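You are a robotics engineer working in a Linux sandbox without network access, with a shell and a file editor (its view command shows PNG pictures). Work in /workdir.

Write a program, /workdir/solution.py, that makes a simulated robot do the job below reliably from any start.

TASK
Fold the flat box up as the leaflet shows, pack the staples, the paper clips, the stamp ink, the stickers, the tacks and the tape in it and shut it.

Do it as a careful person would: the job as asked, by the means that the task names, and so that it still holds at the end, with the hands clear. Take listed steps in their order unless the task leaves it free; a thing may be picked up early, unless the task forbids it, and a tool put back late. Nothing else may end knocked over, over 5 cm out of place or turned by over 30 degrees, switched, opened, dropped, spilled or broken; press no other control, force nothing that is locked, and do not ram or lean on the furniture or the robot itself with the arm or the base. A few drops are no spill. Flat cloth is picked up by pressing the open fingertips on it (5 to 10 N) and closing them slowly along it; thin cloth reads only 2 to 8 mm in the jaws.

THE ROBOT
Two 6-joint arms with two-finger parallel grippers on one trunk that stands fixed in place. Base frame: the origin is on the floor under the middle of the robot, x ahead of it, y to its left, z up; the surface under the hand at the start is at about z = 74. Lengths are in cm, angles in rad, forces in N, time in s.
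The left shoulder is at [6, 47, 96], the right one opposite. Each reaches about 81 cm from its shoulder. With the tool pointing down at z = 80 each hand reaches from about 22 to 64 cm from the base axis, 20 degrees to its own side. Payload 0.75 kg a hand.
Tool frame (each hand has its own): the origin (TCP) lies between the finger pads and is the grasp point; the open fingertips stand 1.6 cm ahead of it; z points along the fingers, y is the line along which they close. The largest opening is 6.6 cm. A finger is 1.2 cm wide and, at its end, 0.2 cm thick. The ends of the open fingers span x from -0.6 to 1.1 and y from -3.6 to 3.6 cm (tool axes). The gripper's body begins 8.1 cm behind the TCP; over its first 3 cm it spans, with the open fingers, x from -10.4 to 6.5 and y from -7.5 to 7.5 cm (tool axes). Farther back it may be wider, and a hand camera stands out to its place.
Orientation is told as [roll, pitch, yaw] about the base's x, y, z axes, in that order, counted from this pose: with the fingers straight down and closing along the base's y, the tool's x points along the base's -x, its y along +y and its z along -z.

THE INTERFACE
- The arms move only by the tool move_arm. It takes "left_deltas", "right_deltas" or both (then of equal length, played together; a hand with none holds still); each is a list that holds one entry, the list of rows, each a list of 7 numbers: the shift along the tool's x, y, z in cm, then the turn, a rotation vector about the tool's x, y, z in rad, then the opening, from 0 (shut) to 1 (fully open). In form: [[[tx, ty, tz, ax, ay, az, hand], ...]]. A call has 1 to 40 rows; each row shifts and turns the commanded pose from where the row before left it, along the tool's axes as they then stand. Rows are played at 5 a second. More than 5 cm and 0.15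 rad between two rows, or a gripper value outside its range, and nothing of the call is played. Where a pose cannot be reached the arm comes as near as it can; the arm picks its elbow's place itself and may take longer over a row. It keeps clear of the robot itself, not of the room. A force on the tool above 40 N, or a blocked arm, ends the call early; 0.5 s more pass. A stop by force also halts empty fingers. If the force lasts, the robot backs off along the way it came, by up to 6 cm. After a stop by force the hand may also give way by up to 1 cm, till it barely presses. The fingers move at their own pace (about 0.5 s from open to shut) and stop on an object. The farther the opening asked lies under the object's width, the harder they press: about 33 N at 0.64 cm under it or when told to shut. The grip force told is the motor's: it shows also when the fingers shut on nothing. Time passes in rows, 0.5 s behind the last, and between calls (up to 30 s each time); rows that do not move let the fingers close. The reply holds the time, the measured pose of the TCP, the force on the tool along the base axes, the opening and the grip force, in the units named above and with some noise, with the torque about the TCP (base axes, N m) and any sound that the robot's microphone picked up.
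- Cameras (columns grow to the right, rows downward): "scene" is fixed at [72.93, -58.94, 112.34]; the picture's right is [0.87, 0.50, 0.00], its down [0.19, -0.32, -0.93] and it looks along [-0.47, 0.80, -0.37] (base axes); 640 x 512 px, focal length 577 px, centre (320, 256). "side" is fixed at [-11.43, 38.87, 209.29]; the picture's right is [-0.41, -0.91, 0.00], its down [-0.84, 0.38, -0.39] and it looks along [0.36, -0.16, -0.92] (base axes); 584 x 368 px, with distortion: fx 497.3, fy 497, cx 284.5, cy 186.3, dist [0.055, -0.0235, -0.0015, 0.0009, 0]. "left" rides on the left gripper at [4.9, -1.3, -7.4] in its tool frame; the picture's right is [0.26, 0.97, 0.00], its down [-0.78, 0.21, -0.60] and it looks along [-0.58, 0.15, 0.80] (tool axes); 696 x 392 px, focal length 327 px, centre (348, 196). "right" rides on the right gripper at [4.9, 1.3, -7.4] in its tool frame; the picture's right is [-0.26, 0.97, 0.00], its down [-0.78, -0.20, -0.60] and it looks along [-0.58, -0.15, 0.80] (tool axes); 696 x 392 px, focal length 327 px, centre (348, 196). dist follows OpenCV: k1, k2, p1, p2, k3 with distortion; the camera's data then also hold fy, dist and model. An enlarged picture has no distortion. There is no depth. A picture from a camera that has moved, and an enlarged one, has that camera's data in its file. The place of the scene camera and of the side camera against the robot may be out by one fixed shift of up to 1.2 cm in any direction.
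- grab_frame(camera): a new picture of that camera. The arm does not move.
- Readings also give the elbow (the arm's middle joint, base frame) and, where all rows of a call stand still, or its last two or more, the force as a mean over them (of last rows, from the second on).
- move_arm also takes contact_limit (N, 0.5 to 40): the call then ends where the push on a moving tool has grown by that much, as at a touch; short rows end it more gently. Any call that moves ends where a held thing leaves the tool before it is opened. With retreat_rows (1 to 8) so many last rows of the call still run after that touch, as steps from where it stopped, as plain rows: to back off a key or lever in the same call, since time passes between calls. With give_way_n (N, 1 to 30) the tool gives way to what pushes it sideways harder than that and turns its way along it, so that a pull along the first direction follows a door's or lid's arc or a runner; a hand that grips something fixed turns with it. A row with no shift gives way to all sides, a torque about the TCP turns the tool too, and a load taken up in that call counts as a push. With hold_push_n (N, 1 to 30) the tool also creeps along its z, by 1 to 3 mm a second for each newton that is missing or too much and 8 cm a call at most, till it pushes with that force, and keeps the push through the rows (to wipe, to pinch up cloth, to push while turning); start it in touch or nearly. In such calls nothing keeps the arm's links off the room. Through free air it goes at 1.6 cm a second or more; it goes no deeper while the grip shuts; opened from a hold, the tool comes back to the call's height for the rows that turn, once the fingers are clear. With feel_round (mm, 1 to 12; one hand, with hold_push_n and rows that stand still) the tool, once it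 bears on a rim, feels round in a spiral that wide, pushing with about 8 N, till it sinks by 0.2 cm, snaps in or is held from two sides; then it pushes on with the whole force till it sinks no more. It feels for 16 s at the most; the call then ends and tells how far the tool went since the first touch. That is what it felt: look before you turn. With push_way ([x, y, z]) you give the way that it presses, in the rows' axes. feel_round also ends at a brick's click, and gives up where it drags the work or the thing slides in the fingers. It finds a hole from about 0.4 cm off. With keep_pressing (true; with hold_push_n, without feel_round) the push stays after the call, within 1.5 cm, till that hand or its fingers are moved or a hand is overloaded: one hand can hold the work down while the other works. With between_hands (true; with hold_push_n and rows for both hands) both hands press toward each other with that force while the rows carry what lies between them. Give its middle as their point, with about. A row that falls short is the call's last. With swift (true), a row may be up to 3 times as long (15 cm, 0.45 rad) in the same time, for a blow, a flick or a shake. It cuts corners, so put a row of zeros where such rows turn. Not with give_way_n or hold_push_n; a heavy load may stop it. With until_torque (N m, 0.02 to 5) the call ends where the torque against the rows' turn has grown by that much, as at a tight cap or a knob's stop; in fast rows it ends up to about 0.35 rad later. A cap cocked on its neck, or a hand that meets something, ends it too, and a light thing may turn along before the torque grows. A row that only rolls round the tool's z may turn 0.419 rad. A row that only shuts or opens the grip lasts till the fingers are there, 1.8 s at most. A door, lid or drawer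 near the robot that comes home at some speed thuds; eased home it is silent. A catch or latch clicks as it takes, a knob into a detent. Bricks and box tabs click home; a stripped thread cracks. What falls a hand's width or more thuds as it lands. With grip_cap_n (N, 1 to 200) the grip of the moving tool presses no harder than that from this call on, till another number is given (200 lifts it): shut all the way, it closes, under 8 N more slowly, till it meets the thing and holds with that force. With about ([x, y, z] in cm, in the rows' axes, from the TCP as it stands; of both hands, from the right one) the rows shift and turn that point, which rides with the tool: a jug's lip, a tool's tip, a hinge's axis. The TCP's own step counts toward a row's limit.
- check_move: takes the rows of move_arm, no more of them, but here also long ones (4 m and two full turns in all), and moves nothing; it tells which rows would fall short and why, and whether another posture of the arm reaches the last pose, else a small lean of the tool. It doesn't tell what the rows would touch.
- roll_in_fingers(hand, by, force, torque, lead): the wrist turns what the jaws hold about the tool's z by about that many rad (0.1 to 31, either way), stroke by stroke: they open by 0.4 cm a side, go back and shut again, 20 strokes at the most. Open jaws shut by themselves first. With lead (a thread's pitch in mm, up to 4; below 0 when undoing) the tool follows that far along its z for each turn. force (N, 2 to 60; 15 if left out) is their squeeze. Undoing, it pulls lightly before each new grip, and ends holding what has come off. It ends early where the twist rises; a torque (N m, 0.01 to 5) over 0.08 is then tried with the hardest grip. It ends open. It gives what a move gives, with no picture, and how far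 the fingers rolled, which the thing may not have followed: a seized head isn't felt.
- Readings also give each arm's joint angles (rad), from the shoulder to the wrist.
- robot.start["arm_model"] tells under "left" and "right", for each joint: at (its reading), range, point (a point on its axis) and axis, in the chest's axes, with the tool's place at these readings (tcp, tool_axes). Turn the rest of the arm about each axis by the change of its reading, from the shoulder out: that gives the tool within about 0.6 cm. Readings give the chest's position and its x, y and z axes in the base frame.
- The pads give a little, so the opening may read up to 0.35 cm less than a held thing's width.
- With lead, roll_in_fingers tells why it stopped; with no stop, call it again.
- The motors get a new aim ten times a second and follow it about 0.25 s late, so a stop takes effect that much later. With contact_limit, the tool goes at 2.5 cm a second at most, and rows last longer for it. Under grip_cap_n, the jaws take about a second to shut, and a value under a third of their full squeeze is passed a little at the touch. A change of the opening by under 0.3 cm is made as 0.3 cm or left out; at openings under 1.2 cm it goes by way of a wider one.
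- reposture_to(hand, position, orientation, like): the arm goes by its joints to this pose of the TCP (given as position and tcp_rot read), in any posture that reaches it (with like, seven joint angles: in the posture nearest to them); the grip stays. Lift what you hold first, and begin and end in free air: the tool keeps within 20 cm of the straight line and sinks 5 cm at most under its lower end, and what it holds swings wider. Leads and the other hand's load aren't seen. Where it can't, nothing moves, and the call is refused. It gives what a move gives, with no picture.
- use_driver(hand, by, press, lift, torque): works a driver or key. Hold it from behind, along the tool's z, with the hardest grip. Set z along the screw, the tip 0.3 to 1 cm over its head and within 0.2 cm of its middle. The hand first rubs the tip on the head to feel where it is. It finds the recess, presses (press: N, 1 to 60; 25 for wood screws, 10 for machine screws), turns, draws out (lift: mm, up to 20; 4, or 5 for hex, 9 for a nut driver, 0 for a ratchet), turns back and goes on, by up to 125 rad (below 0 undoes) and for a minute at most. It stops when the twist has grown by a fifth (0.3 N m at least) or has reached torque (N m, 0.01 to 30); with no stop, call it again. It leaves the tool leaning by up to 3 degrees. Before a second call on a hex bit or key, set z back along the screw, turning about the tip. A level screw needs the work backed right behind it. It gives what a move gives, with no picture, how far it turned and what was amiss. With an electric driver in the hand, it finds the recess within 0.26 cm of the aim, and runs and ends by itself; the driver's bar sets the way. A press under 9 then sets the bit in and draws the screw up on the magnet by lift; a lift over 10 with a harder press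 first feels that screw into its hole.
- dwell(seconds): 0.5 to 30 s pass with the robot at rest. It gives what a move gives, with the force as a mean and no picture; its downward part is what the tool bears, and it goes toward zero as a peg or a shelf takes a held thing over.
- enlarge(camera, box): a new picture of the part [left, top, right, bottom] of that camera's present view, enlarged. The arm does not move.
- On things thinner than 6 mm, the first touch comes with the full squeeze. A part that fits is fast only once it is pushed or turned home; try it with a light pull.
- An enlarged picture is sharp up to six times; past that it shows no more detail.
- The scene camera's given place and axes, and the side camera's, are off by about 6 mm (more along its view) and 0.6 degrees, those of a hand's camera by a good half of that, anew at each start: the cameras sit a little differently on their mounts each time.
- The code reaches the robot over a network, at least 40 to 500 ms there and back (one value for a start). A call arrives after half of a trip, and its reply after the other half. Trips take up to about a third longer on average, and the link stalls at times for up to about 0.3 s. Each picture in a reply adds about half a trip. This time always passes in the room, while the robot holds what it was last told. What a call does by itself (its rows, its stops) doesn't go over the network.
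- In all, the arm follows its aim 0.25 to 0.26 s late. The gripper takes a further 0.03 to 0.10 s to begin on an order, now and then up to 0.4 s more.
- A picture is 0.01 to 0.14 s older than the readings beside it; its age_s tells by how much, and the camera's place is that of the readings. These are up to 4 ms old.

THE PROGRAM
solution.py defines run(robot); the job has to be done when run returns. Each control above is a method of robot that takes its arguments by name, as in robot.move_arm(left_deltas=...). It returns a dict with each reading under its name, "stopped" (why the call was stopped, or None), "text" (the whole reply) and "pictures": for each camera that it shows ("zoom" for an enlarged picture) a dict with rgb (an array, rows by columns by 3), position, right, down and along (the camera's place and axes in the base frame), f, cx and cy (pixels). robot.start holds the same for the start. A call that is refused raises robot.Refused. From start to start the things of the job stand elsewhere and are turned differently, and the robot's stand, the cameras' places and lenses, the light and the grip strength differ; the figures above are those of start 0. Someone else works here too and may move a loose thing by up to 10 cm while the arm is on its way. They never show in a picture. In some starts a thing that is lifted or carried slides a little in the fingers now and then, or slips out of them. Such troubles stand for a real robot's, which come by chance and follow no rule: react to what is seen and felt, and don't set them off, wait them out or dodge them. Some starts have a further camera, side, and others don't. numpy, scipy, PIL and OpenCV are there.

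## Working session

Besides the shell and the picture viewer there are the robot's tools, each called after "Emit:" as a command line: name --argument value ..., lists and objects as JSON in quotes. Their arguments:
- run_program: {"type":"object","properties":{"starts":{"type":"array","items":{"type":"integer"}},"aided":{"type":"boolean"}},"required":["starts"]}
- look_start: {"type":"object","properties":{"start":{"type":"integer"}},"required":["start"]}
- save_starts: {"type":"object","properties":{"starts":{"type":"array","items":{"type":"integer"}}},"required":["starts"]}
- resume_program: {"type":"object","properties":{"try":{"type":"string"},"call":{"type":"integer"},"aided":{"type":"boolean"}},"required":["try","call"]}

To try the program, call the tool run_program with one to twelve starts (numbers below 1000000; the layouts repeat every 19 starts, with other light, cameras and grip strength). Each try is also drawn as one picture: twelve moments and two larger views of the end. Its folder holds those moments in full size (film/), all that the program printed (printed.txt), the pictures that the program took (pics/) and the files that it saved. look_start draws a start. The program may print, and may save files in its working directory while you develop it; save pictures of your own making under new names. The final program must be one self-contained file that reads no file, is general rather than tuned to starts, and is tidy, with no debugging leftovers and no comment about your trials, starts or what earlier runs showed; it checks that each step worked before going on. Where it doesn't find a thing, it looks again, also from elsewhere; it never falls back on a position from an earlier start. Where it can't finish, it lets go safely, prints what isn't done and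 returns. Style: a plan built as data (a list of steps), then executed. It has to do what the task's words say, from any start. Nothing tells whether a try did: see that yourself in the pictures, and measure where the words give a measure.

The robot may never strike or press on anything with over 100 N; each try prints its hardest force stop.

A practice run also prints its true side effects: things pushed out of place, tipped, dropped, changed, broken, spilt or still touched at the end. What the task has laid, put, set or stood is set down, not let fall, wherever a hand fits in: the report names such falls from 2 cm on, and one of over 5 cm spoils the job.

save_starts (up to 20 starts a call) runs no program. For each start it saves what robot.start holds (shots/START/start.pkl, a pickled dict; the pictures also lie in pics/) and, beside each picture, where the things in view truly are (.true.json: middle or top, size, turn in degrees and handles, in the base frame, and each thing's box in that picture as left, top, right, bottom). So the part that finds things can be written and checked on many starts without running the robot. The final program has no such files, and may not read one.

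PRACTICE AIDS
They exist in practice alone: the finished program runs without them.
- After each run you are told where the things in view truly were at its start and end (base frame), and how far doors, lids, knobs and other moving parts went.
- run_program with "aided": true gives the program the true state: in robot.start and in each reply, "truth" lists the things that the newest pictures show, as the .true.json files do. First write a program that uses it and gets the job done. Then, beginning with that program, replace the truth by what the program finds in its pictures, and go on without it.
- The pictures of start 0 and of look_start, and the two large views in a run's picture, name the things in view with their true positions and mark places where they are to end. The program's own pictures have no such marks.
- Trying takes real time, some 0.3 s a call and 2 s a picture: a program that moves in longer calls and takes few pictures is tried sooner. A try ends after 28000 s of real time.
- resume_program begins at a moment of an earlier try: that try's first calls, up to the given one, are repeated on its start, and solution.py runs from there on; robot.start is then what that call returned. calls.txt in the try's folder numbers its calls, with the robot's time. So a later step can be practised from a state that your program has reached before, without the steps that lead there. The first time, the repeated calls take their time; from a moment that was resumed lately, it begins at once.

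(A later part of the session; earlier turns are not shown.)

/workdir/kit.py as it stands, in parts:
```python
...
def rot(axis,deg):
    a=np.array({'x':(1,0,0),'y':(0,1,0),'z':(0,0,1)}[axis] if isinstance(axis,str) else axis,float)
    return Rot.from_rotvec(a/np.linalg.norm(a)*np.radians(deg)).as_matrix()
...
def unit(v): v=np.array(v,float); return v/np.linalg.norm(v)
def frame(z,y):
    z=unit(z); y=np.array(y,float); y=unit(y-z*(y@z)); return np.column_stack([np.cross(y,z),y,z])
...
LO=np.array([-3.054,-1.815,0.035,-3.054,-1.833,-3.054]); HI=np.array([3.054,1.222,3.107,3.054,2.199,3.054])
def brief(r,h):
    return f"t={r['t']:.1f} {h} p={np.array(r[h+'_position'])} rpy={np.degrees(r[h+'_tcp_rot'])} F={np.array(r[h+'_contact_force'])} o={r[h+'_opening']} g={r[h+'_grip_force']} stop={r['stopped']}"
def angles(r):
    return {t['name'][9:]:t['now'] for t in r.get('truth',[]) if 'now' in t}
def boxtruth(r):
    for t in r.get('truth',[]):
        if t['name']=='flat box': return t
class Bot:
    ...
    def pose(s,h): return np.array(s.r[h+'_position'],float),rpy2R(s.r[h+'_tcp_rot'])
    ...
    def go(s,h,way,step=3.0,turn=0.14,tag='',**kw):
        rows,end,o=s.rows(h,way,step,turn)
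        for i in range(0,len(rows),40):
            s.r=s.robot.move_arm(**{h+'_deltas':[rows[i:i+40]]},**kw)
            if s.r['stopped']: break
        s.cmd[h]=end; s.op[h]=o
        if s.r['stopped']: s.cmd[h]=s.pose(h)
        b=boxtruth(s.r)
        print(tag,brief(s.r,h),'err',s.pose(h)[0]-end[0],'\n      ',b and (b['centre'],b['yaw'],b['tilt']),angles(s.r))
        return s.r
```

Emit:
run_program --starts '[11]' --aided true

```text
start 11: the program ran to its end; ended at 24 s after 18 calls; force stops 1, the hardest at 40 N; side effects: none; picture: runs/003_start11/film.png
truly, at the start (base frame, cm): flat box middle [42.7, 23.6, 74.1], turned -3.0 degrees; staples middle [33.3, -20.1, 75.3], turned -22.0 degrees; flat box inside top [42.7, 23.8, 74.3], turned -3.0 degrees; paper clips middle [41.3, -23.9, 75.4], turned -29.0 degrees; stamp ink middle [36.6, -13.1, 75.7], turned -23.0 degrees; stickers middle [44.6, -16.8, 75.3], turned -27.0 degrees; tacks middle [39.9, -6.0, 75.4], turned -20.0 degrees; tape middle [47.9, -9.7, 75.3], turned -28.0 degrees; grey goods tray middle [40.6, -14.9, 74.6], turned -25.0 degrees; flat box left front ear middle [29.3, 13.0, 74.1], turned to -0.0 degrees (shut 90.0, open 0.0); flat box inner wall middle [41.8, 6.4, 74.1], turned to -0.0 degrees (shut 90.0, open 0.0); flat box wall top middle [41.9, 9.3, 74.1], turned to -0.0 degrees (shut 90.0, open 0.0); flat box front wall middle [42.1, 12.3, 74.1], turned to -0.0 degrees (shut 90.0, open 0.0); flat box left side middle [29.9, 24.3, 74.1], turned to 0.0 degrees (shut 90.0, open 0.0); flat box right front ear middle [54.9, 11.7, 74.1], turned to -0.0 degrees (shut 90.0, open 0.0); flat box left back ear middle [30.5, 35.5, 74.1], turned to 0.0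 degrees (shut 90.0, open 0.0)
truly, at the end (base frame, cm): flat box middle [43.0, 23.4, 74.1], turned -3.0 degrees; staples middle [33.3, -20.1, 75.3], turned -22.0 degrees; flat box inside top [43.0, 23.5, 74.3], turned -3.0 degrees; paper clips middle [41.3, -23.9, 75.4], turned -29.0 degrees; stamp ink middle [36.6, -13.1, 75.7], turned -23.0 degrees; stickers middle [44.6, -16.8, 75.3], turned -27.0 degrees; tacks middle [39.9, -6.0, 75.4], turned -20.0 degrees; tape middle [47.9, -9.7, 75.3], turned -28.0 degrees; flat box front wall middle [42.5, 12.0, 74.2], turned to 0.0 degrees (shut 90.0, open 0.0); flat box wall top middle [42.3, 9.1, 74.2], turned to -0.0 degrees (shut 90.0, open 0.0); flat box left side middle [30.2, 24.0, 74.2], turned to 0.1 degrees (shut 90.0, open 0.0); flat box right side middle [55.8, 22.7, 74.2], turned to 0.1 degrees (shut 90.0, open 0.0); flat box inner wall middle [42.1, 6.1, 74.2], turned to -0.0 degrees (shut 90.0, open 0.0); flat box back wall middle [43.6, 34.7, 74.2], turned to 0.0 degrees (shut 90.0, open 0.0); flat box left front ear middle [29.7, 12.8, 74.2], turned to 0.0 degrees (shut 90.0, open 0.0); flat box right front ear middle [55.2, 11.5, 74.2], turned to 0.0 degrees (shut 90.0, open 0.0)
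truly, parts that move: flat box left front ear turns from 90 (shut) to 0 (open) degrees: -0 at the start, -0 to -0 on the way, 0 at the end; flat box inner wall turns from 90 (shut) to 0 (open) degrees: -0 at the start, -0 to -0 on the way, -0 at the end; flat box wall top turns from 90 (shut) to 0 (open) degrees: -0 at the start, -0 to -0 on the way, -0 at the end; flat box front wall turns from 90 (shut) to 0 (open) degrees: -0 at the start, -0 to -0 on the way, 0 at the end; flat box left side turns from 90 (shut) to 0 (open) degrees: 0 at the start, 0 to 0.1 on the way, 0.1 at the end; flat box right front ear turns from 90 (shut) to 0 (open) degrees: -0 at the start, -0 to -0 on the way, 0 at the end; flat box left back ear turns from 90 (shut) to 0 (open) degrees: 0 at the start, 0 to 0.1 on the way, 0.1 at the end; flat box back wall turns from 90 (shut) to 0 (open) degrees: -0 at the start, -0 to 0.1 on the way, 0 at the end
ommanded pose now lies on the row's line, as far along as the tool got
 t=15.3 left p=[42.89 23.35 75.73] rpy=[-0.8  -0.11 -2.98] F=[-0.3  0.4  0.3] o=0.0 g=26.0 stop=None err [-0.02  0.02  0.01] 
       ([42.7, 23.6, 74.1], -3.0, 0) {'back wall': 0.0, 'front wall': -0.0, 'right side': 0.0, 'left side': 0.0, 'wall top': -0.0, 'right back ear': 0.0, 'right front ear': -0.0, 'left back ear': 0.0}
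 t=16.3 left p=[42.88 23.36 75.74] rpy=[-0.8  -0.11 -2.98] F=[0.3 0.2 0.6] o=0.0 g=25.7 stop=None err [-0.03  0.03  0.02] 
       ([42.7, 23.6, 74.1], -3.0, 0) {'back wall': 0.0, 'front wall': -0.0, 'right side': 0.0, 'left side': 0.0, 'wall top': -0.0, 'right back ear': 0.0, 'right front ear': -0.0, 'left back ear': 0.0}
 t=17.3 left p=[42.53 23.57 78.  ] rpy=[-0.29  0.8  -3.09] F=[-0.2 -0.4 -1.2] o=0.0 g=25.6 stop=None err [-0.38  0.24 -0.72] 
       ([42.7, 23.6, 74.1], -3.0, 0) {'back wall': 0.0, 'front wall': -0.0, 'left side': 0.0, 'right side': 0.0, 'wall top': -0.0, 'left back ear': 0.0, 'left front ear': -0.0, 'right back ear': 0.0}
 t=20.1 left p=[43.07 23.36 75.71] rpy=[-0.69 -0.57 -2.86] F=[-9.5  4.6 22.1] o=0.0 g=25.6 stop=None err [ 0.37 -0.24  1.61] 
       ([42.7, 23.6, 74.1], -3.0, 0) {'back wall': 0.0, 'front wall': 0.0, 'right side': 0.0, 'left side': 0.0, 'wall top': -0.0, 'right back ear': 0.0, 'right front ear': -0.0, 'left back ear': 0.0}
 t=21.5 left p=[43.23 23.26 75.67] rpy=[-0.92 -1.09 -2.81] F=[-13.4   8.3  36.4] o=0.0 g=26.0 stop=None err [ 0.53 -0.34  2.57] 
       ([42.9, 23.5, 74.1], -3.0, 0) {'back wall': 0.1, 'front wall': 0.0, 'right side': 0.0, 'left side': 0.0, 'wall top': -0.0, 'right back ear': 0.0, 'right front ear': 0.0, 'left back ear': 0.0}
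 t=22.6 left p=[43.33 23.1  75.79] rpy=[-1.09 -1.2  -2.81] F=[-0.1  1.9  0.3] o=0.0 g=0.1 stop=stopped in row 2 (left hand): the force on the tool passed its limit at 40 N (the readings are from after the stop); the commanded pose is now the measured one err [0.63 3.5  2.69] 
       ([43.0, 23.4, 74.1], -3.0, 0) {'back wall': 0.0, 'front wall': 0.0, 'right side': 0.1, 'left side': 0.1, 'wall top': -0.0, 'right back ear': 0.1, 'right front ear': 0.0, 'left back ear': 0.1}
 t=24.2 left p=[42.36 20.12 83.06] rpy=[ 0.74  0.92 -2.92] F=[ 0.1 -0.7 -2. ] o=0.0 g=0.1 stop=None err [-0.34  0.52 -1.04] 
       ([43.0, 23.4, 74.1], -3.0, 0) {'front wall': 0.0, 'wall top': -0.0, 'left side': 0.1, 'right side': 0.1, 'inner wall': -0.0, 'back wall': 0.0, 'left front ear': 0.0, 'right front ear': 0.0}
```

```bash
cd /workdir; sed -e 's/(\[4.*$//' runs/003_start11/printed.txt | grep -v '^ *$' | head -70 | cut -c1-420; ls runs/003_start11/pics
```

```text
 t=2.3 left p=[42.61 23.58 98.06] rpy=[-0.17 30.19 -2.69] F=[-2.5  1.5 -0.2] o=6.59 g=0.1 stop=None err [-0.09 -0.02 -0.04] 
t: 2.3
left_position: [42.61, 23.58, 98.06]
left_tcp_rot: [-0.003, 0.527, -0.047]
left_contact_force: [-2.5, 1.5, -0.2]
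left_torque: [0.0, 0.0, 0.02]
left_opening: 6.59
left_grip_force: 0.1
left_joint angles: [0.471, 0.627, 0.0, 0.995, 0.234, 1.997, 0.469]
left_elbow: [26.01, 36.78, 116.79]
right_position: [36.74, -19.93, 99.65]
right_tcp_rot: [-0.014, 0.012, 0.005]
right_contact_force: [0.3, 0.8, 0.5]
right_torque: [0.0, 0.0, 0.01]
right_opening: 6.59
right_grip_force: 0.1
right_joint angles: [0.723, 0.195, 0.0, 1.531, -0.002, 1.433, 0.717]
right_elbow: [14.7, -39.27, 124.29]
left joints allow a turn about the tool's z of: [3.491, -2.443]
chest position: [0.01, -0.01, 96.0]
chest axes: [[1.0, 0.0, 0.0], [0.0, 1.0, 0.0], [0.0, 0.0, 1.0]]
dict_keys(['stopped', 'text', 't', 'left_position', 'left_tcp_rot', 'left_contact_force', 'left_torque', 'left_opening', 'left_grip_force', 'left_joint angles', 'left_elbow', 'right_position', 'right_tcp_rot', 'right_contact_force', 'right_torque', 'right_opening', 'right_grip_force', 'right_joint angles', 'right_elbow', "left joints allow a turn about the tool's z of", 'chest position', 'chest axes', 'truth', 'pictu
 t=3.3 left p=[42.62 23.56 98.07] rpy=[-0.29 30.31 -2.81] F=[-3.9  1.6 -1. ] o=6.59 g=0.1 stop=None err [-0.08 -0.04 -0.03] 
 t=4.3 left p=[42.63 23.56 98.07] rpy=[-0.29 30.19 -2.81] F=[-2.6  2.4 -1.8] o=6.59 g=0.0 stop=None err [-0.07 -0.04 -0.03] 
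 t=5.4 left p=[42.63 23.55 98.08] rpy=[-0.29 30.25 -2.86] F=[-3.9  0.6  0. ] o=6.59 g=0.0 stop=None err [-0.07 -0.05 -0.02] 
 t=6.3 left p=[42.61 23.54 97.99] rpy=[-0.52 30.19 -3.32] F=[ 1.6 -0.9  0.6] o=6.59 g=0.1 stop=None err [-0.09 -0.36 -0.11] 
 t=7.4 left p=[42.65 23.87 97.71] rpy=[-0.46 30.48 -3.09] F=[ 3.  -1.7  1. ] o=6.59 g=0.0 stop=None err [-0.05 -0.33 -0.39] 
 t=8.3 left p=[42.67 24.12 97.56] rpy=[-0.29 30.83 -3.09] F=[ 2.8 -2.   0.3] o=6.59 g=0.0 stop=None err [-0.03 -0.38 -0.54] 
taken dict_keys(['stopped', 'text', 'taken', 'truth', 'pictures'])
{'stopped': None, 'text': 'left hand would fall short: row 1, 2 (row 1: joint 5 at its end (1 is at the shoulder); short by 0.9 cm and 0.0 rad; no clear posture reaches the last pose from here)', 'left hand would fall short': 'row 1, 2 (row 1: joint 5 at its end (1 is at the shoulder); short by 0.9 cm and 0.0 rad; no clear posture reaches the last pose from here)', 'truth': [{'name': 'flat box', 'centre': [42.7, 23.6
 t=11.5 left p=[42.8  23.38 79.36] rpy=[-0.92 -0.11 -3.09] F=[ 2.1 -0.4  0.9] o=0.0 g=26.1 stop=None err [ 0.1  -0.22  0.26] 
 t=14.2 left p=[42.91 23.33 75.72] rpy=[-0.92 -0.23 -2.98] F=[0.2 0.9 2.1] o=0.0 g=25.6 stop=stopped in row 10 (left hand): the force on the tool changed by as much as was asked; the commanded pose now lies on the row's line, as far along as the tool got err [ 0.21 -0.27  1.62] 
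t: 14.2
left_position: [42.91, 23.33, 75.72]
left_tcp_rot: [-0.016, -0.004, -0.052]
left_contact_force: [0.2, 0.9, 2.1]
left_torque: [-0.05, -0.02, -0.02]
left_opening: 0.0
left_grip_force: 25.6
left_joint angles: [0.565, 0.625, 0.0, 1.73, 0.017, 0.778, 0.499]
left_elbow: [24.9, 35.0, 116.9]
right_position: [36.72, -19.95, 99.63]
right_tcp_rot: [-0.014, 0.012, 0.005]
right_contact_force: [0.4, 0.4, -0.1]
right_torque: [0.0, -0.01, 0.02]
right_opening: 6.59
right_grip_force: 0.0
right_joint angles: [0.723, 0.195, 0.0, 1.532, -0.002, 1.433, 0.717]
right_elbow: [14.7, -39.27, 124.29]
left joints allow a turn about the tool's z of: [3.491, -2.443]
chest position: [0.01, -0.01, 96.0]
chest axes: [[1.0, 0.0, 0.0], [0.0, 1.0, 0.0], [0.0, 0.0, 1.0]]
stopped in row 10 (left hand): the force on the tool changed by as much as was asked; the commanded pose now lies on the row's line, as far along as the tool got
 t=15.3 left p=[42.89 23.35 75.73] rpy=[-0.8  -0.11 -2.98] F=[-0.3  0.4  0.3] o=0.0 g=26.0 stop=None err [-0.02  0.02  0.01] 
 t=16.3 left p=[42.88 23.36 75.74] rpy=[-0.8  -0.11 -2.98] F=[0.3 0.2 0.6] o=0.0 g=25.7 stop=None err [-0.03  0.03  0.02] 
 t=17.3 left p=[42.53 23.57 78.  ] rpy=[-0.29  0.8  -3.09] F=[-0.2 -0.4 -1.2] o=0.0 g=25.6 stop=None err [-0.38  0.24 -0.72] 
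 t=20.1 left p=[43.07 23.36 75.71] rpy=[-0.69 -0.57 -2.86] F=[-9.5  4.6 22.1] o=0.0 g=25.6 stop=None err [ 0.37 -0.24  1.61] 
 t=21.5 left p=[43.23 23.26 75.67] rpy=[-0.92 -1.09 -2.81] F=[-13.4   8.3  36.4] o=0.0 g=26.0 stop=None err [ 0.53 -0.34  2.57] 
 t=22.6 left p=[43.33 23.1  75.79] rpy=[-1.09 -1.2  -2.81] F=[-0.1  1.9  0.3] o=0.0 g=0.1 stop=stopped in row 2 (left hand): the force on the tool passed its limit at 40 N (the readings are from after the stop); the commanded pose is now the measured one err [0.63 3.5  2.69] 
 t=24.2 left p=[42.36 20.12 83.06] rpy=[ 0.74  0.92 -2.92] F=[ 0.1 -0.7 -2. ] o=0.0 g=0.1 stop=None err [-0.34  0.52 -1.04] 
000_left.json
000_left.png
000_right.json
000_right.png
000_scene.json
000_scene.png
000_side.json
000_side.png
009_left.json
009_left.png
```

View /workdir/runs/003_start11/film.png

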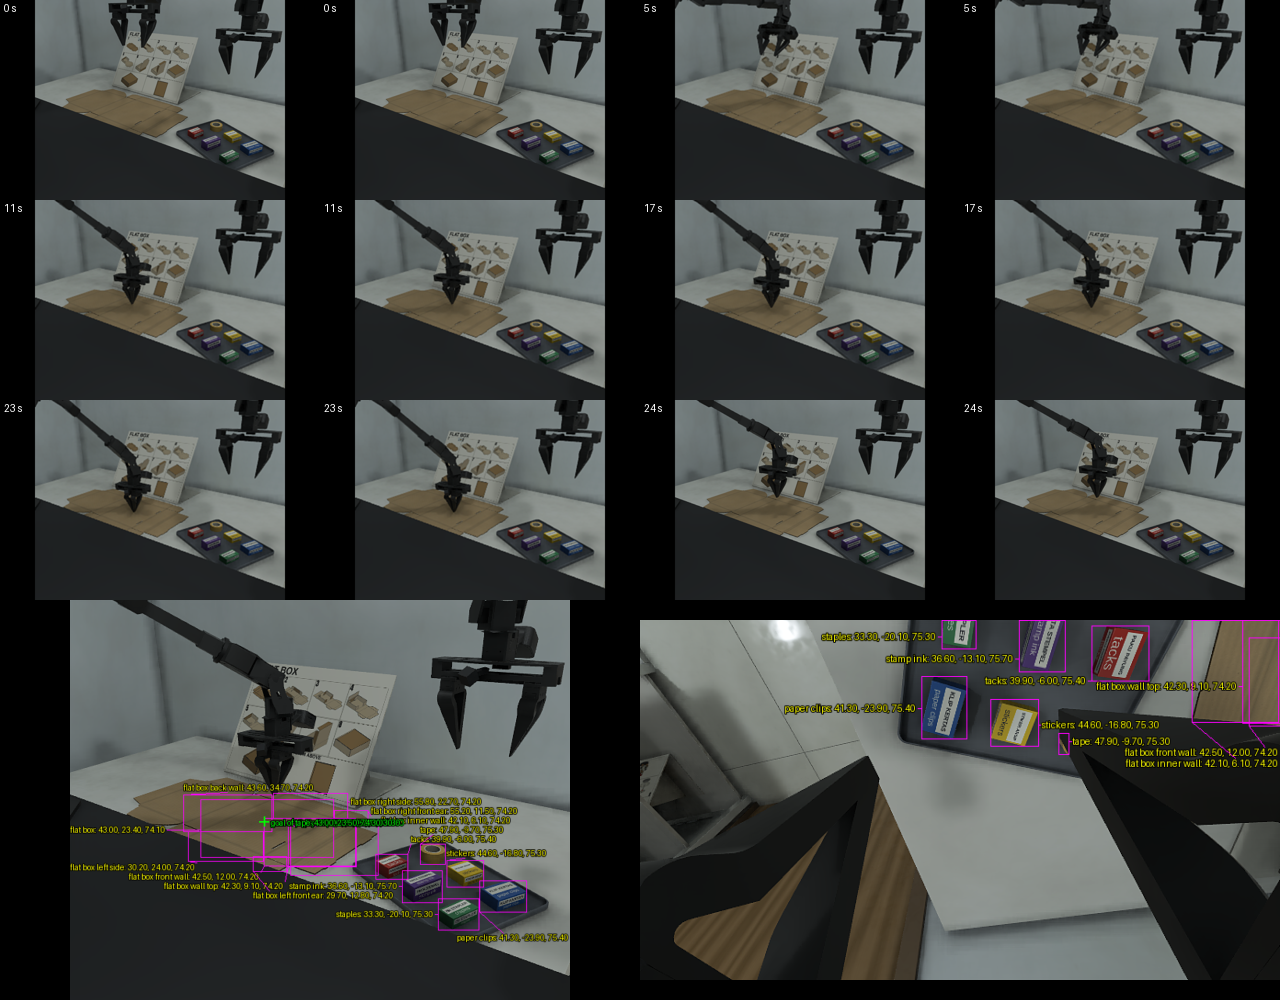

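```bash
cd /workdir; cat >> kit.py <<'E'
def project(pic,P):
    d=np.asarray(P,float)-pic['position']
    x=d@pic['right']/(d@pic['along']); y=d@pic['down']/(d@pic['along'])
    if pic.get('dist') is not None and len(pic['dist']):
        k1,k2,p1,p2,k3=pic['dist'][:5]; r2=x*x+y*y; k=1+k1*r2+k2*r2*r2+k3*r2**3
        x,y=x*k+2*p1*x*y+p2*(r2+2*x*x),y*k+p1*(r2+2*y*y)+2*p2*x*y
    return np.stack([pic['cx']+pic['f']*x,pic['cy']+pic.get('fy',pic['f'])*y],-1)
def zoom(robot,cam,P,half):
    pic=robot.start['pictures'][cam]; u=project(pic,P); H,W=pic['rgb'].shape[:2]
    w=half*pic['f']/((np.array(P)-pic['position'])@pic['along']); h=w*H/W
    u=np.clip(u,[w,h],[W-w,H-h])
    return robot.enlarge(camera=cam,box=[int(max(0,u[0]-w)),int(max(0,u[1]-h)),int(min(W,u[0]+w)),int(min(H,u[1]+h))])['pictures']['zoom']
E
cat > exp.py <<'E'
def run(robot):
    b=Bot(robot)
    t=boxtruth(robot.start); c=np.array(t['centre']); B=rot('z',t['yaw'])
    zoom(robot,'side',c+B@[0,8,0],36)
    zoom(robot,'side',c+B@[0,-8,0],26)
    zoom(robot,'side',c+B@[0,24,0],26)
    cam=robot.start['pictures']['scene']; P=np.array([38,-10,96.])
    d=unit(P-cam['position']); z=unit(np.array([0,0,-1.])+d*d[2])
    for y,o in ((np.cross(z,d),1),(np.cross(z,d),0),(d,0)):
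        R=frame(z,y)
        if R[0,0]+R[1,0]*0>0.5: R=frame(z,-y)
        b.go('right',[(P,R,o)]); b.go('right',[(None,None,o)]*2)
        zoom(robot,'scene',P+[0,0,10],17)
        zoom(robot,'scene',P+[0,0,3],7)
        robot.grab_frame(camera='right')['pictures']['right']
        pickle.dump(b.pose('right'),open(f'pose{o}{int(y is d)}.pkl','wb'))
E
cat kit.py exp.py > solution.py
```

```text
(no output)
```

Emit:
run_program --starts '[11]' --aided true

```text
start 11: the program ran to its end; ended at 15 s after 18 calls; force stops 0; side effects: none; picture: runs/004_start11/film.png
truly, at the start (base frame, cm): flat box middle [42.7, 23.6, 74.1], turned -3.0 degrees; staples middle [33.3, -20.1, 75.3], turned -22.0 degrees; flat box inside top [42.7, 23.8, 74.3], turned -3.0 degrees; paper clips middle [41.3, -23.9, 75.4], turned -29.0 degrees; stamp ink middle [36.6, -13.1, 75.7], turned -23.0 degrees; stickers middle [44.6, -16.8, 75.3], turned -27.0 degrees; tacks middle [39.9, -6.0, 75.4], turned -20.0 degrees; tape middle [47.9, -9.7, 75.3], turned -28.0 degrees; grey goods tray middle [40.6, -14.9, 74.6], turned -25.0 degrees; flat box left front ear middle [29.3, 13.0, 74.1], turned to -0.0 degrees (shut 90.0, open 0.0); flat box inner wall middle [41.8, 6.4, 74.1], turned to -0.0 degrees (shut 90.0, open 0.0); flat box wall top middle [41.9, 9.3, 74.1], turned to -0.0 degrees (shut 90.0, open 0.0); flat box front wall middle [42.1, 12.3, 74.1], turned to -0.0 degrees (shut 90.0, open 0.0); flat box left side middle [29.9, 24.3, 74.1], turned to 0.0 degrees (shut 90.0, open 0.0); flat box right front ear middle [54.9, 11.7, 74.1], turned to -0.0 degrees (shut 90.0, open 0.0); flat box left back ear middle [30.5, 35.5, 74.1], turned to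 0.0 degrees (shut 90.0, open 0.0)
truly, at the end (base frame, cm): flat box middle [42.7, 23.6, 74.1], turned -3.0 degrees; staples middle [33.3, -20.1, 75.3], turned -22.0 degrees; flat box inside top [42.7, 23.8, 74.3], turned -3.0 degrees; paper clips middle [41.3, -23.9, 75.4], turned -29.0 degrees; stamp ink middle [36.6, -13.1, 75.7], turned -23.0 degrees; stickers middle [44.6, -16.8, 75.3], turned -27.0 degrees; tacks middle [39.9, -6.0, 75.4], turned -20.0 degrees; tape middle [47.9, -9.7, 75.3], turned -28.0 degrees; grey goods tray middle [40.6, -14.9, 74.6], turned -25.0 degrees; flat box inner wall middle [41.8, 6.4, 74.1], turned to -0.0 degrees (shut 90.0, open 0.0); flat box wall top middle [41.9, 9.3, 74.1], turned to -0.0 degrees (shut 90.0, open 0.0); flat box front wall middle [42.1, 12.3, 74.1], turned to -0.0 degrees (shut 90.0, open 0.0); flat box left front ear middle [29.3, 13.0, 74.1], turned to -0.0 degrees (shut 90.0, open 0.0); flat box right front ear middle [54.9, 11.7, 74.1], turned to -0.0 degrees (shut 90.0, open 0.0); flat box left side middle [29.9, 24.3, 74.1], turned to 0.0 degrees (shut 90.0, open 0.0); flat box left back ear middle [30.5, 35.5, 74.1], turned to 0.0 degrees (shut 90.0, open 0.0)
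truly, parts that move: flat box left front ear turns from 90 (shut) to 0 (open) degrees: -0 at the start, -0 to -0 on the way, -0 at the end; flat box inner wall turns from 90 (shut) to 0 (open) degrees: -0 at the start, -0 to -0 on the way, -0 at the end; flat box wall top turns from 90 (shut) to 0 (open) degrees: -0 at the start, -0 to -0 on the way, -0 at the end; flat box front wall turns from 90 (shut) to 0 (open) degrees: -0 at the start, -0 to -0 on the way, -0 at the end; flat box left side turns from 90 (shut) to 0 (open) degrees: 0 at the start, 0 to 0 on the way, 0 at the end; flat box right front ear turns from 90 (shut) to 0 (open) degrees: -0 at the start, -0 to -0 on the way, -0 at the end; flat box left back ear turns from 90 (shut) to 0 (open) degrees: 0 at the start, 0 to 0 on the way, 0 at the end
 t=2.7 right p=[ 38.18 -10.27  95.97] rpy=[-0.4  17.07 24.12] F=[-3.2 -2.7 -0.6] o=6.59 g=0.0 stop=None err [ 0.18 -0.27 -0.03] 
       ([42.7, 23.6, 74.1], -3.0, 0) {'inner wall': -0.0, 'wall top': -0.0, 'front wall': -0.0, 'left front ear': -0.0, 'right front ear': -0.0, 'left side': 0.0, 'left back ear': 0.0}
 t=3.9 right p=[ 38.21 -10.15  96.07] rpy=[-0.23 17.13 24.52] F=[-3.5 -4.  -1.1] o=6.59 g=0.0 stop=None err [ 0.21 -0.15  0.07] 
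       ([42.7, 23.6, 74.1], -3.0, 0) {'inner wall': -0.0, 'wall top': -0.0, 'front wall': -0.0, 'left front ear': -0.0, 'right front ear': -0.0, 'left side': 0.0, 'left back ear': 0.0}
 t=6.6 right p=[ 38.17 -10.15  96.09] rpy=[-0.4  17.25 24.58] F=[-3.3 -3.9  0.4] o=0.0 g=25.6 stop=None err [ 0.17 -0.15  0.09] 
       ([42.7, 23.6, 74.1], -3.0, 0) {'inner wall': -0.0, 'wall top': -0.0, 'front wall': -0.0, 'left front ear': -0.0, 'right front ear': -0.0, 'left side': 0.0, 'left back ear': 0.0}
 t=7.9 right p=[ 38.18 -10.14  96.09] rpy=[-0.4  17.25 24.58] F=[-2.  -3.8 -1. ] o=0.0 g=25.7 stop=None err [ 0.18 -0.14  0.09] 
       ([42.7, 23.6, 74.1], -3.0, 0) {'inner wall': -0.0, 'wall top': -0.0, 'front wall': -0.0, 'left front ear': -0.0, 'right front ear': -0.0, 'left side': 0.0, 'left back ear': 0.0}
 t=12.4 right p=[ 38.18 -10.    96.06] rpy=[-17.07   0.   -64.69] F=[-1.4 -1.5 -0.8] o=0.0 g=26.0 stop=None err [0.18 0.   0.06] 
       ([42.7, 23.6, 74.1], -3.0, 0) {'inner wall': -0.0, 'wall top': -0.0, 'front wall': -0.0, 'left front ear': -0.0, 'right front ear': -0.0, 'left side': 0.0, 'left back ear': 0.0}
 t=13.6 right p=[38.18 -9.99 96.06] rpy=[-17.07  -0.11 -64.8 ] F=[-1.9 -2.6 -0.7] o=0.0 g=25.9 stop=None err [0.18 0.01 0.06] 
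       ([42.7, 23.6, 74.1], -3.0, 0) {'inner wall': -0.0, 'wall top': -0.0, 'front wall': -0.0, 'left front ear': -0.0, 'right front ear': -0.0, 'left side': 0.0, 'left back ear': 0.0}
```

```bash
cd /workdir; ls runs/004_start11 runs/004_start11/pics | tr '\n' ' '; cat > tools.py <<'E'
import json, cv2, numpy as np, glob, sys, os
sys.path.insert(0,'/workdir')
def load(path):
    p=json.load(open(path[:-4]+'.json'))
    for k in ('position','right','down','along'): p[k]=np.array(p[k],float)
    p['rgb']=cv2.imread(path)[:,:,::-1].copy(); return p
def bright(im,g=0.7):
    im=im.astype(float); im=im/np.percentile(im,99.5); return (np.clip(im,0,1)**g*255).astype('uint8')
def sheet(ims,cols,w,out='/workdir/tmp/a.png'):
    ims=[cv2.resize(i,(w,int(w*i.shape[0]/i.shape[1])),interpolation=cv2.INTER_AREA if w<i.shape[1] else cv2.INTER_CUBIC) for i in ims]
    while len(ims)%cols: ims.append(np.zeros_like(ims[-1]))
    rows=[]
    for i in range(0,len(ims),cols):
        h=max(j.shape[0] for j in ims[i:i+cols])
        rows.append(np.hstack([cv2.copyMakeBorder(j,0,h-j.shape[0],0,0,0) for j in ims[i:i+cols]]))
    cv2.imwrite(out,np.vstack(rows))
E
python3 - <<'E'
from tools import *
from kit import *
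c=np.array([42.7,23.6,74.3]); B=rot('z',-2.9)
S=28
v,u=np.meshgrid(np.arange(-23,39,1/S),np.arange(-18,18,1/S))
P=c+np.stack([u,v,0*u],-1)@B.T
fs=sorted(glob.glob('runs/004_start11/pics/*zoom.png'))
out=None
for f in fs[:3]:
    p=load(f); uv=project(p,P).astype('float32')
    im=cv2.remap(p['rgb'],uv[...,0],uv[...,1],cv2.INTER_CUBIC)
    ok=(uv[...,0]>1)&(uv[...,0]<p['rgb'].shape[1]-2)&(uv[...,1]>1)&(uv[...,1]<p['rgb'].shape[0]-2)
    if out is None: out=im
    else: out[ok]=im[ok]
out=bright(out[:,:,::-1].copy(),1.0)
for k in range(-20,39,5): cv2.line(out,((k+23)*S,0),((k+23)*S,20),(0,0,255)); cv2.putText(out,str(k),((k+23)*S,30),0,0.5,(0,0,255))
for k in range(-15,18,5): cv2.line(out,(0,(k+18)*S),(20,(k+18)*S),(0,0,255)); cv2.putText(out,str(k),(20,(k+18)*S),0,0.5,(0,0,255))
cv2.imwrite('tmp/b.png',out)
sheet([bright(cv2.imread(f),0.5) for f in fs[3:]],3,560)
E
```

```text
runs/004_start11: calls.txt film film.png pics pose00.pkl pose01.pkl pose10.pkl printed.txt solution.py  runs/004_start11/pics: 000_left.json 000_left.png 000_right.json 000_right.png 000_scene.json 000_scene.png 000_side.json 000_side.png 001_zoom.json 001_zoom.png 002_zoom.json 002_zoom.png 003_zoom.json 003_zoom.png 006_zoom.json 006_zoom.png 007_zoom.json 007_zoom.png 008_right.json 008_right.png 012_zoom.json 012_zoom.png 013_zoom.json 013_zoom.png 014_right.json 014_right.png 018_zoom.json 018_zoom.png 019_zoom.json 019_zoom.png 020_right.json 020_right.png 
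```

View /workdir/tmp/b.png

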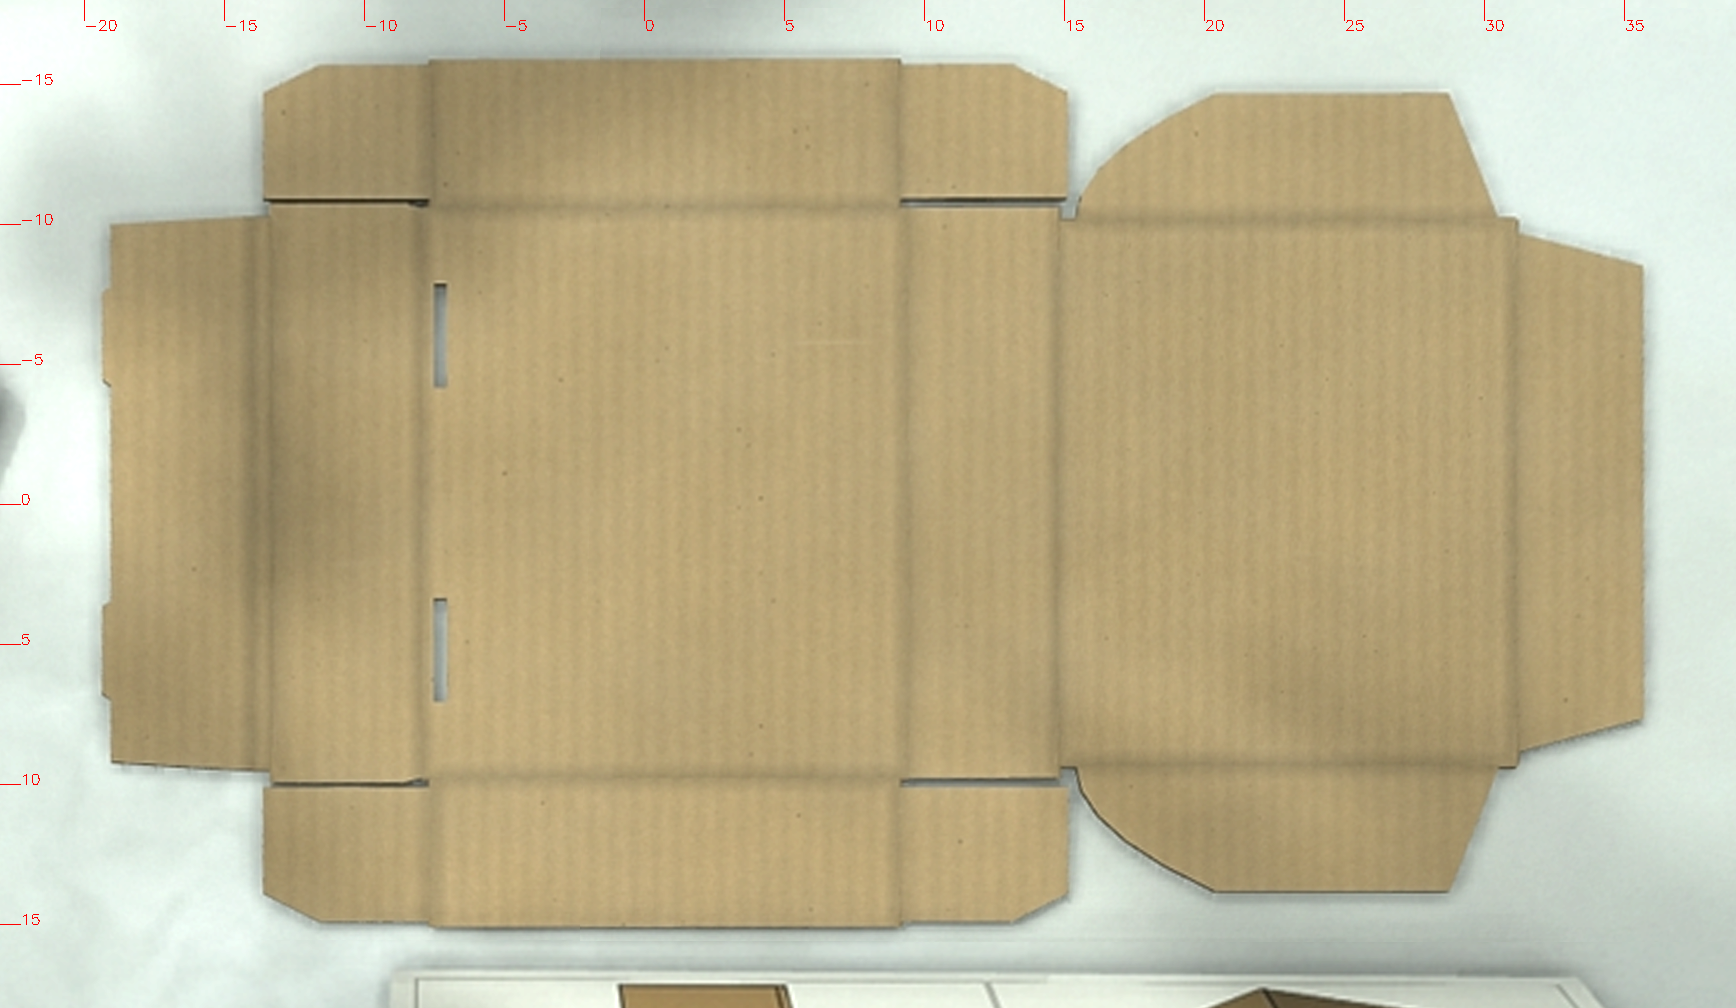

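View /workdir/tmp/a.png

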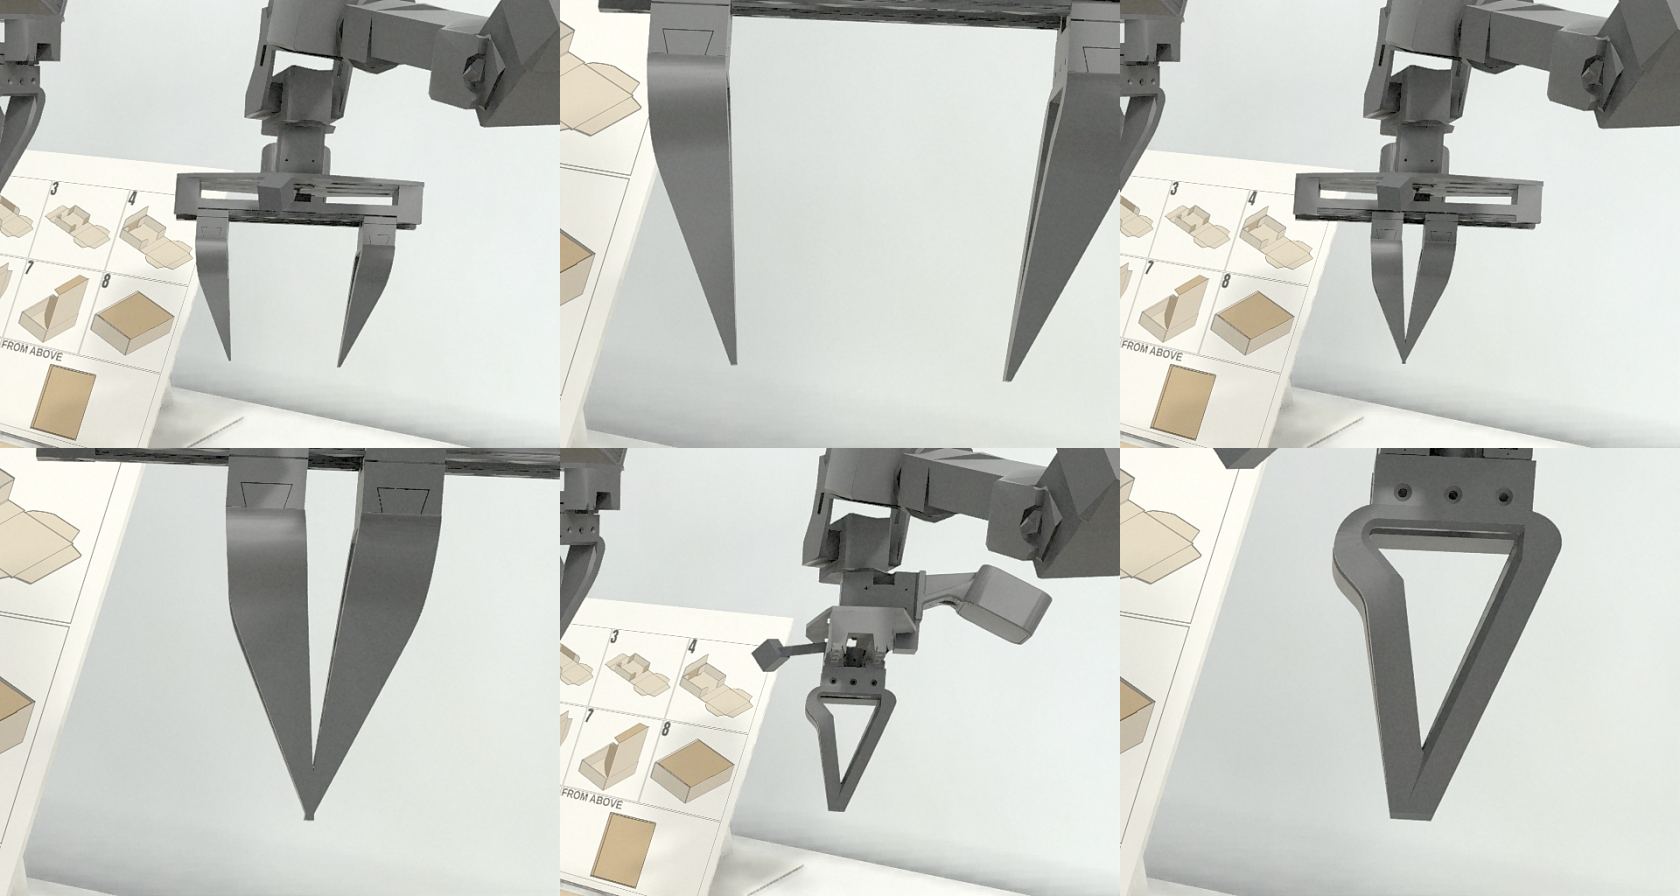

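```bash
cd /workdir; cat > model.py <<'E'
def mirror(half): return half+[(-u,v) for u,v in half[::-1]]
PANELS={
 'base':(None,None,None,mirror([(10.15,-8.65),(10.15,8.65)])),
 'front wall':('base',(0,-8.65),(-1,0),mirror([(10.3,-14.05),(10.3,-8.65)])),
 'wall top':('front wall',(0,-14.05),(-1,0),mirror([(9.9,-14.65),(9.9,-14.05)])),
 'inner wall':('wall top',(0,-14.65),(-1,0),mirror([(3.8,-19.8),(4.0,-20.1),(7.2,-20.1),(7.4,-19.8),(9.6,-19.8),(9.9,-14.65)])),
 'back wall':('base',(0,8.65),(1,0),mirror([(10.2,8.65),(10.2,14.05)])),
 'lid':('back wall',(0,14.05),(1,0),mirror([(9.8,14.05),(9.8,30.45)])),
 'lid flap':('lid',(0,30.45),(1,0),mirror([(9.25,30.45),(8.1,34.95)])),
}
for n,s in (('left',-1),('right',1)):
    PANELS[n+' side']=('base',(s*10.15,0),(0,-s),[(s*u,v) for u,v in [(10.15,-8.4),(15.5,-8.4),(15.5,8.4),(10.15,8.4)]][::s])
    for e,t in (('front',-1),('back',1)):
        PANELS[f'{n} {e} ear']=(n+' side',(0,t*8.25),(t,0),[(s*u,t*v) for u,v in [(10.45,8.4),(15.3,8.4),(15.3,12.4),(14.35,14.36),(10.45,14.36)]][::s*t])
    PANELS[n+' lid wing']=('lid',(s*9.7,0),(0,-s),[(s*u,v) for u,v in [(9.8,14.7),(10.6,14.9),(11.6,15.5),(12.5,16.5),(13.5,18),(14.25,19.65),(14.25,28),(9.8,29.75)]][::s])
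def panel_frames(ang):
    T={'base':(np.eye(3),np.zeros(3))}
    for n,(par,piv,ax,_) in PANELS.items():
        if par is None: continue
        R=rot(ax+(0,),ang.get(n,0.)); p=np.array(piv+(0.,)); Rp,tp=T[par]
        T[n]=(Rp@R,tp+Rp@(p-R@p))
    return T
E
python3 - <<'E'
from tools import *
exec(open('kit.py').read()+open('model.py').read())
ims=[]
for f,c,yaw in (('runs/003_start11/pics/009_left.png',[42.7,23.6,74.3],-2.9),('runs/004_start11/pics/014_right.png',[42.7,23.6,74.3],-2.9),('shots/6/pics/000_left.png',[36.3,31,74.3],19),('shots/16/pics/000_left.png',[37.1,32.8,74.3],-4)):
    p=load(f); im=bright(p['rgb'][:,:,::-1].copy())
    for n,(_,_,_,poly) in PANELS.items():
        P=np.array(c)+np.c_[poly,np.zeros(len(poly))]@rot('z',yaw).T
        if ((P-p['position'])@p['along']).min()>1: cv2.polylines(im,[project(p,P).astype('int32')],True,(255,0,0))
    ims.append(im)
sheet(ims,2,696)
E
```

```text
(no output)
```

View /workdir/tmp/a.png

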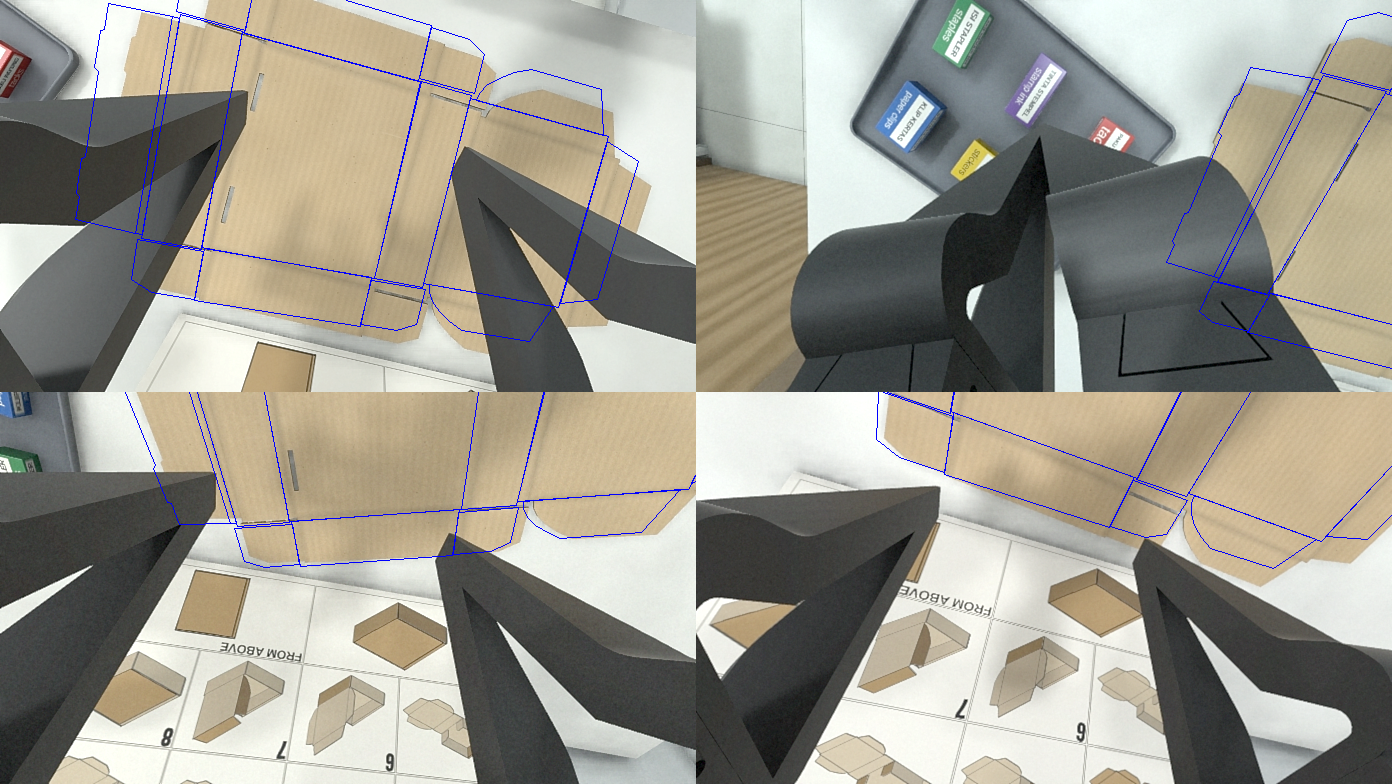

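```bash
cd /workdir; python3 - <<'E'
s=open('kit.py').read()
s=s.replace("""        print(tag,brief(s.r,h),'err',s.pose(h)[0]-end[0],'\\n      ',b and (b['centre'],b['yaw'],b['tilt']),angles(s.r))""",
"""        if tag is not None: log(tag,brief(s.r,h),'err',s.pose(h)[0]-end[0],b and (b['centre'],b['yaw'],b['tilt']),{k:v for k,v in angles(s.r).items() if abs(v)>0.4})""")
s=s.replace("""f"t={r['t']:.1f} {h} p={np.array(r[h+'_position'])} rpy={np.degrees(r[h+'_tcp_rot'])} F={np.array(r[h+'_contact_force'])} o={r[h+'_opening']} g={r[h+'_grip_force']} stop={r['stopped']}\"""",
"""f"t={r['t']:.0f} {h[0]} p={np.array(r[h+'_position'])} F={np.round(r[h+'_contact_force']).astype(int)} o={r[h+'_opening']} g={r[h+'_grip_force']} {'STOP '+r['stopped'][28:70] if r['stopped'] else ''}\"""")
s=s.replace("def brief(","def log(*a):\n    with open('log.txt','a') as f: print(*a,file=f)\ndef brief(")
open('kit.py','w').write(s)
E
cat > exp.py <<'E'
def tcp(P,R,y=0,z=1.5,x=0.2): return np.array(P)-R@[x,y,z]
def run(robot):
    b=Bot(robot)
    t=boxtruth(robot.start); c=np.array(t['centre']); c[2]=74; B=rot('z',t['yaw'])
    W=lambda *p: c+B@p
    Rf=lambda a: B@rot('y',a)@frame([0,0,-1],[1,0,0])
    R=Rf(-3); I=W(-9.5,0,0.3)
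    b.go('left',[(tcp(I+[0,0,4],R,3.3),R,1)],tag='above')
    b.go('left',[(tcp(I+[0,0,-1],R,3.3),R,1)],contact_limit=3,step=0.4,tag='touch')
    p=b.pose('left')[0]; I=I.copy(); I[2]=(p+R@[0.2,3.3,1.5])[2]-0.5
    b.go('left',[(tcp(I,R,3.3),R,1)],tag='press')
    robot.grab_frame(camera='left')['pictures']['left']
    b.go('left',[(None,None,0),(None,None,0),(None,None,0),(None,None,0),(None,None,0)],grip_cap_n=3,tag='close')
    robot.grab_frame(camera='left')['pictures']['left']
    o=b.r['left_opening']
    I=b.cmd['left'][0]+R@[0.2,o/2,1.5]
    for a in (3,10,20,30,40):
        b.go('left',[(tcp(I,Rf(a),o/2),Rf(a),0)],turn=0.05,tag=f'tilt {a}')
    zoom(robot,'scene',I,14)
    b.go('left',[(None,None,1)]*3,tag='open')
    b.go('left',[(b.cmd['left'][0]+[0,0,8],None,1)],tag='up')
E
cat kit.py exp.py > solution.py
cat > last.sh <<'E'
#!/bin/bash
# usage: last.sh [cols] [width] -> prints log of the newest run and makes tmp/a.png of its pictures
d=$(ls -d /workdir/runs/* | tail -1); echo $d; cut -c1-260 $d/log.txt; cat $d/printed.txt | tail -15
python3 - $d $1 $2 <<'P'
import sys; sys.path.insert(0,'/workdir')
from tools import *
fs=[f for f in sorted(glob.glob(sys.argv[1]+'/pics/*.png')) if '/000_' not in f]
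if fs: sheet([bright(cv2.imread(f)) for f in fs],int(sys.argv[2]) if len(sys.argv)>2 else 3,int(sys.argv[3]) if len(sys.argv)>3 else 480)
P
E
chmod +x last.sh
```

```text
(no output)
```

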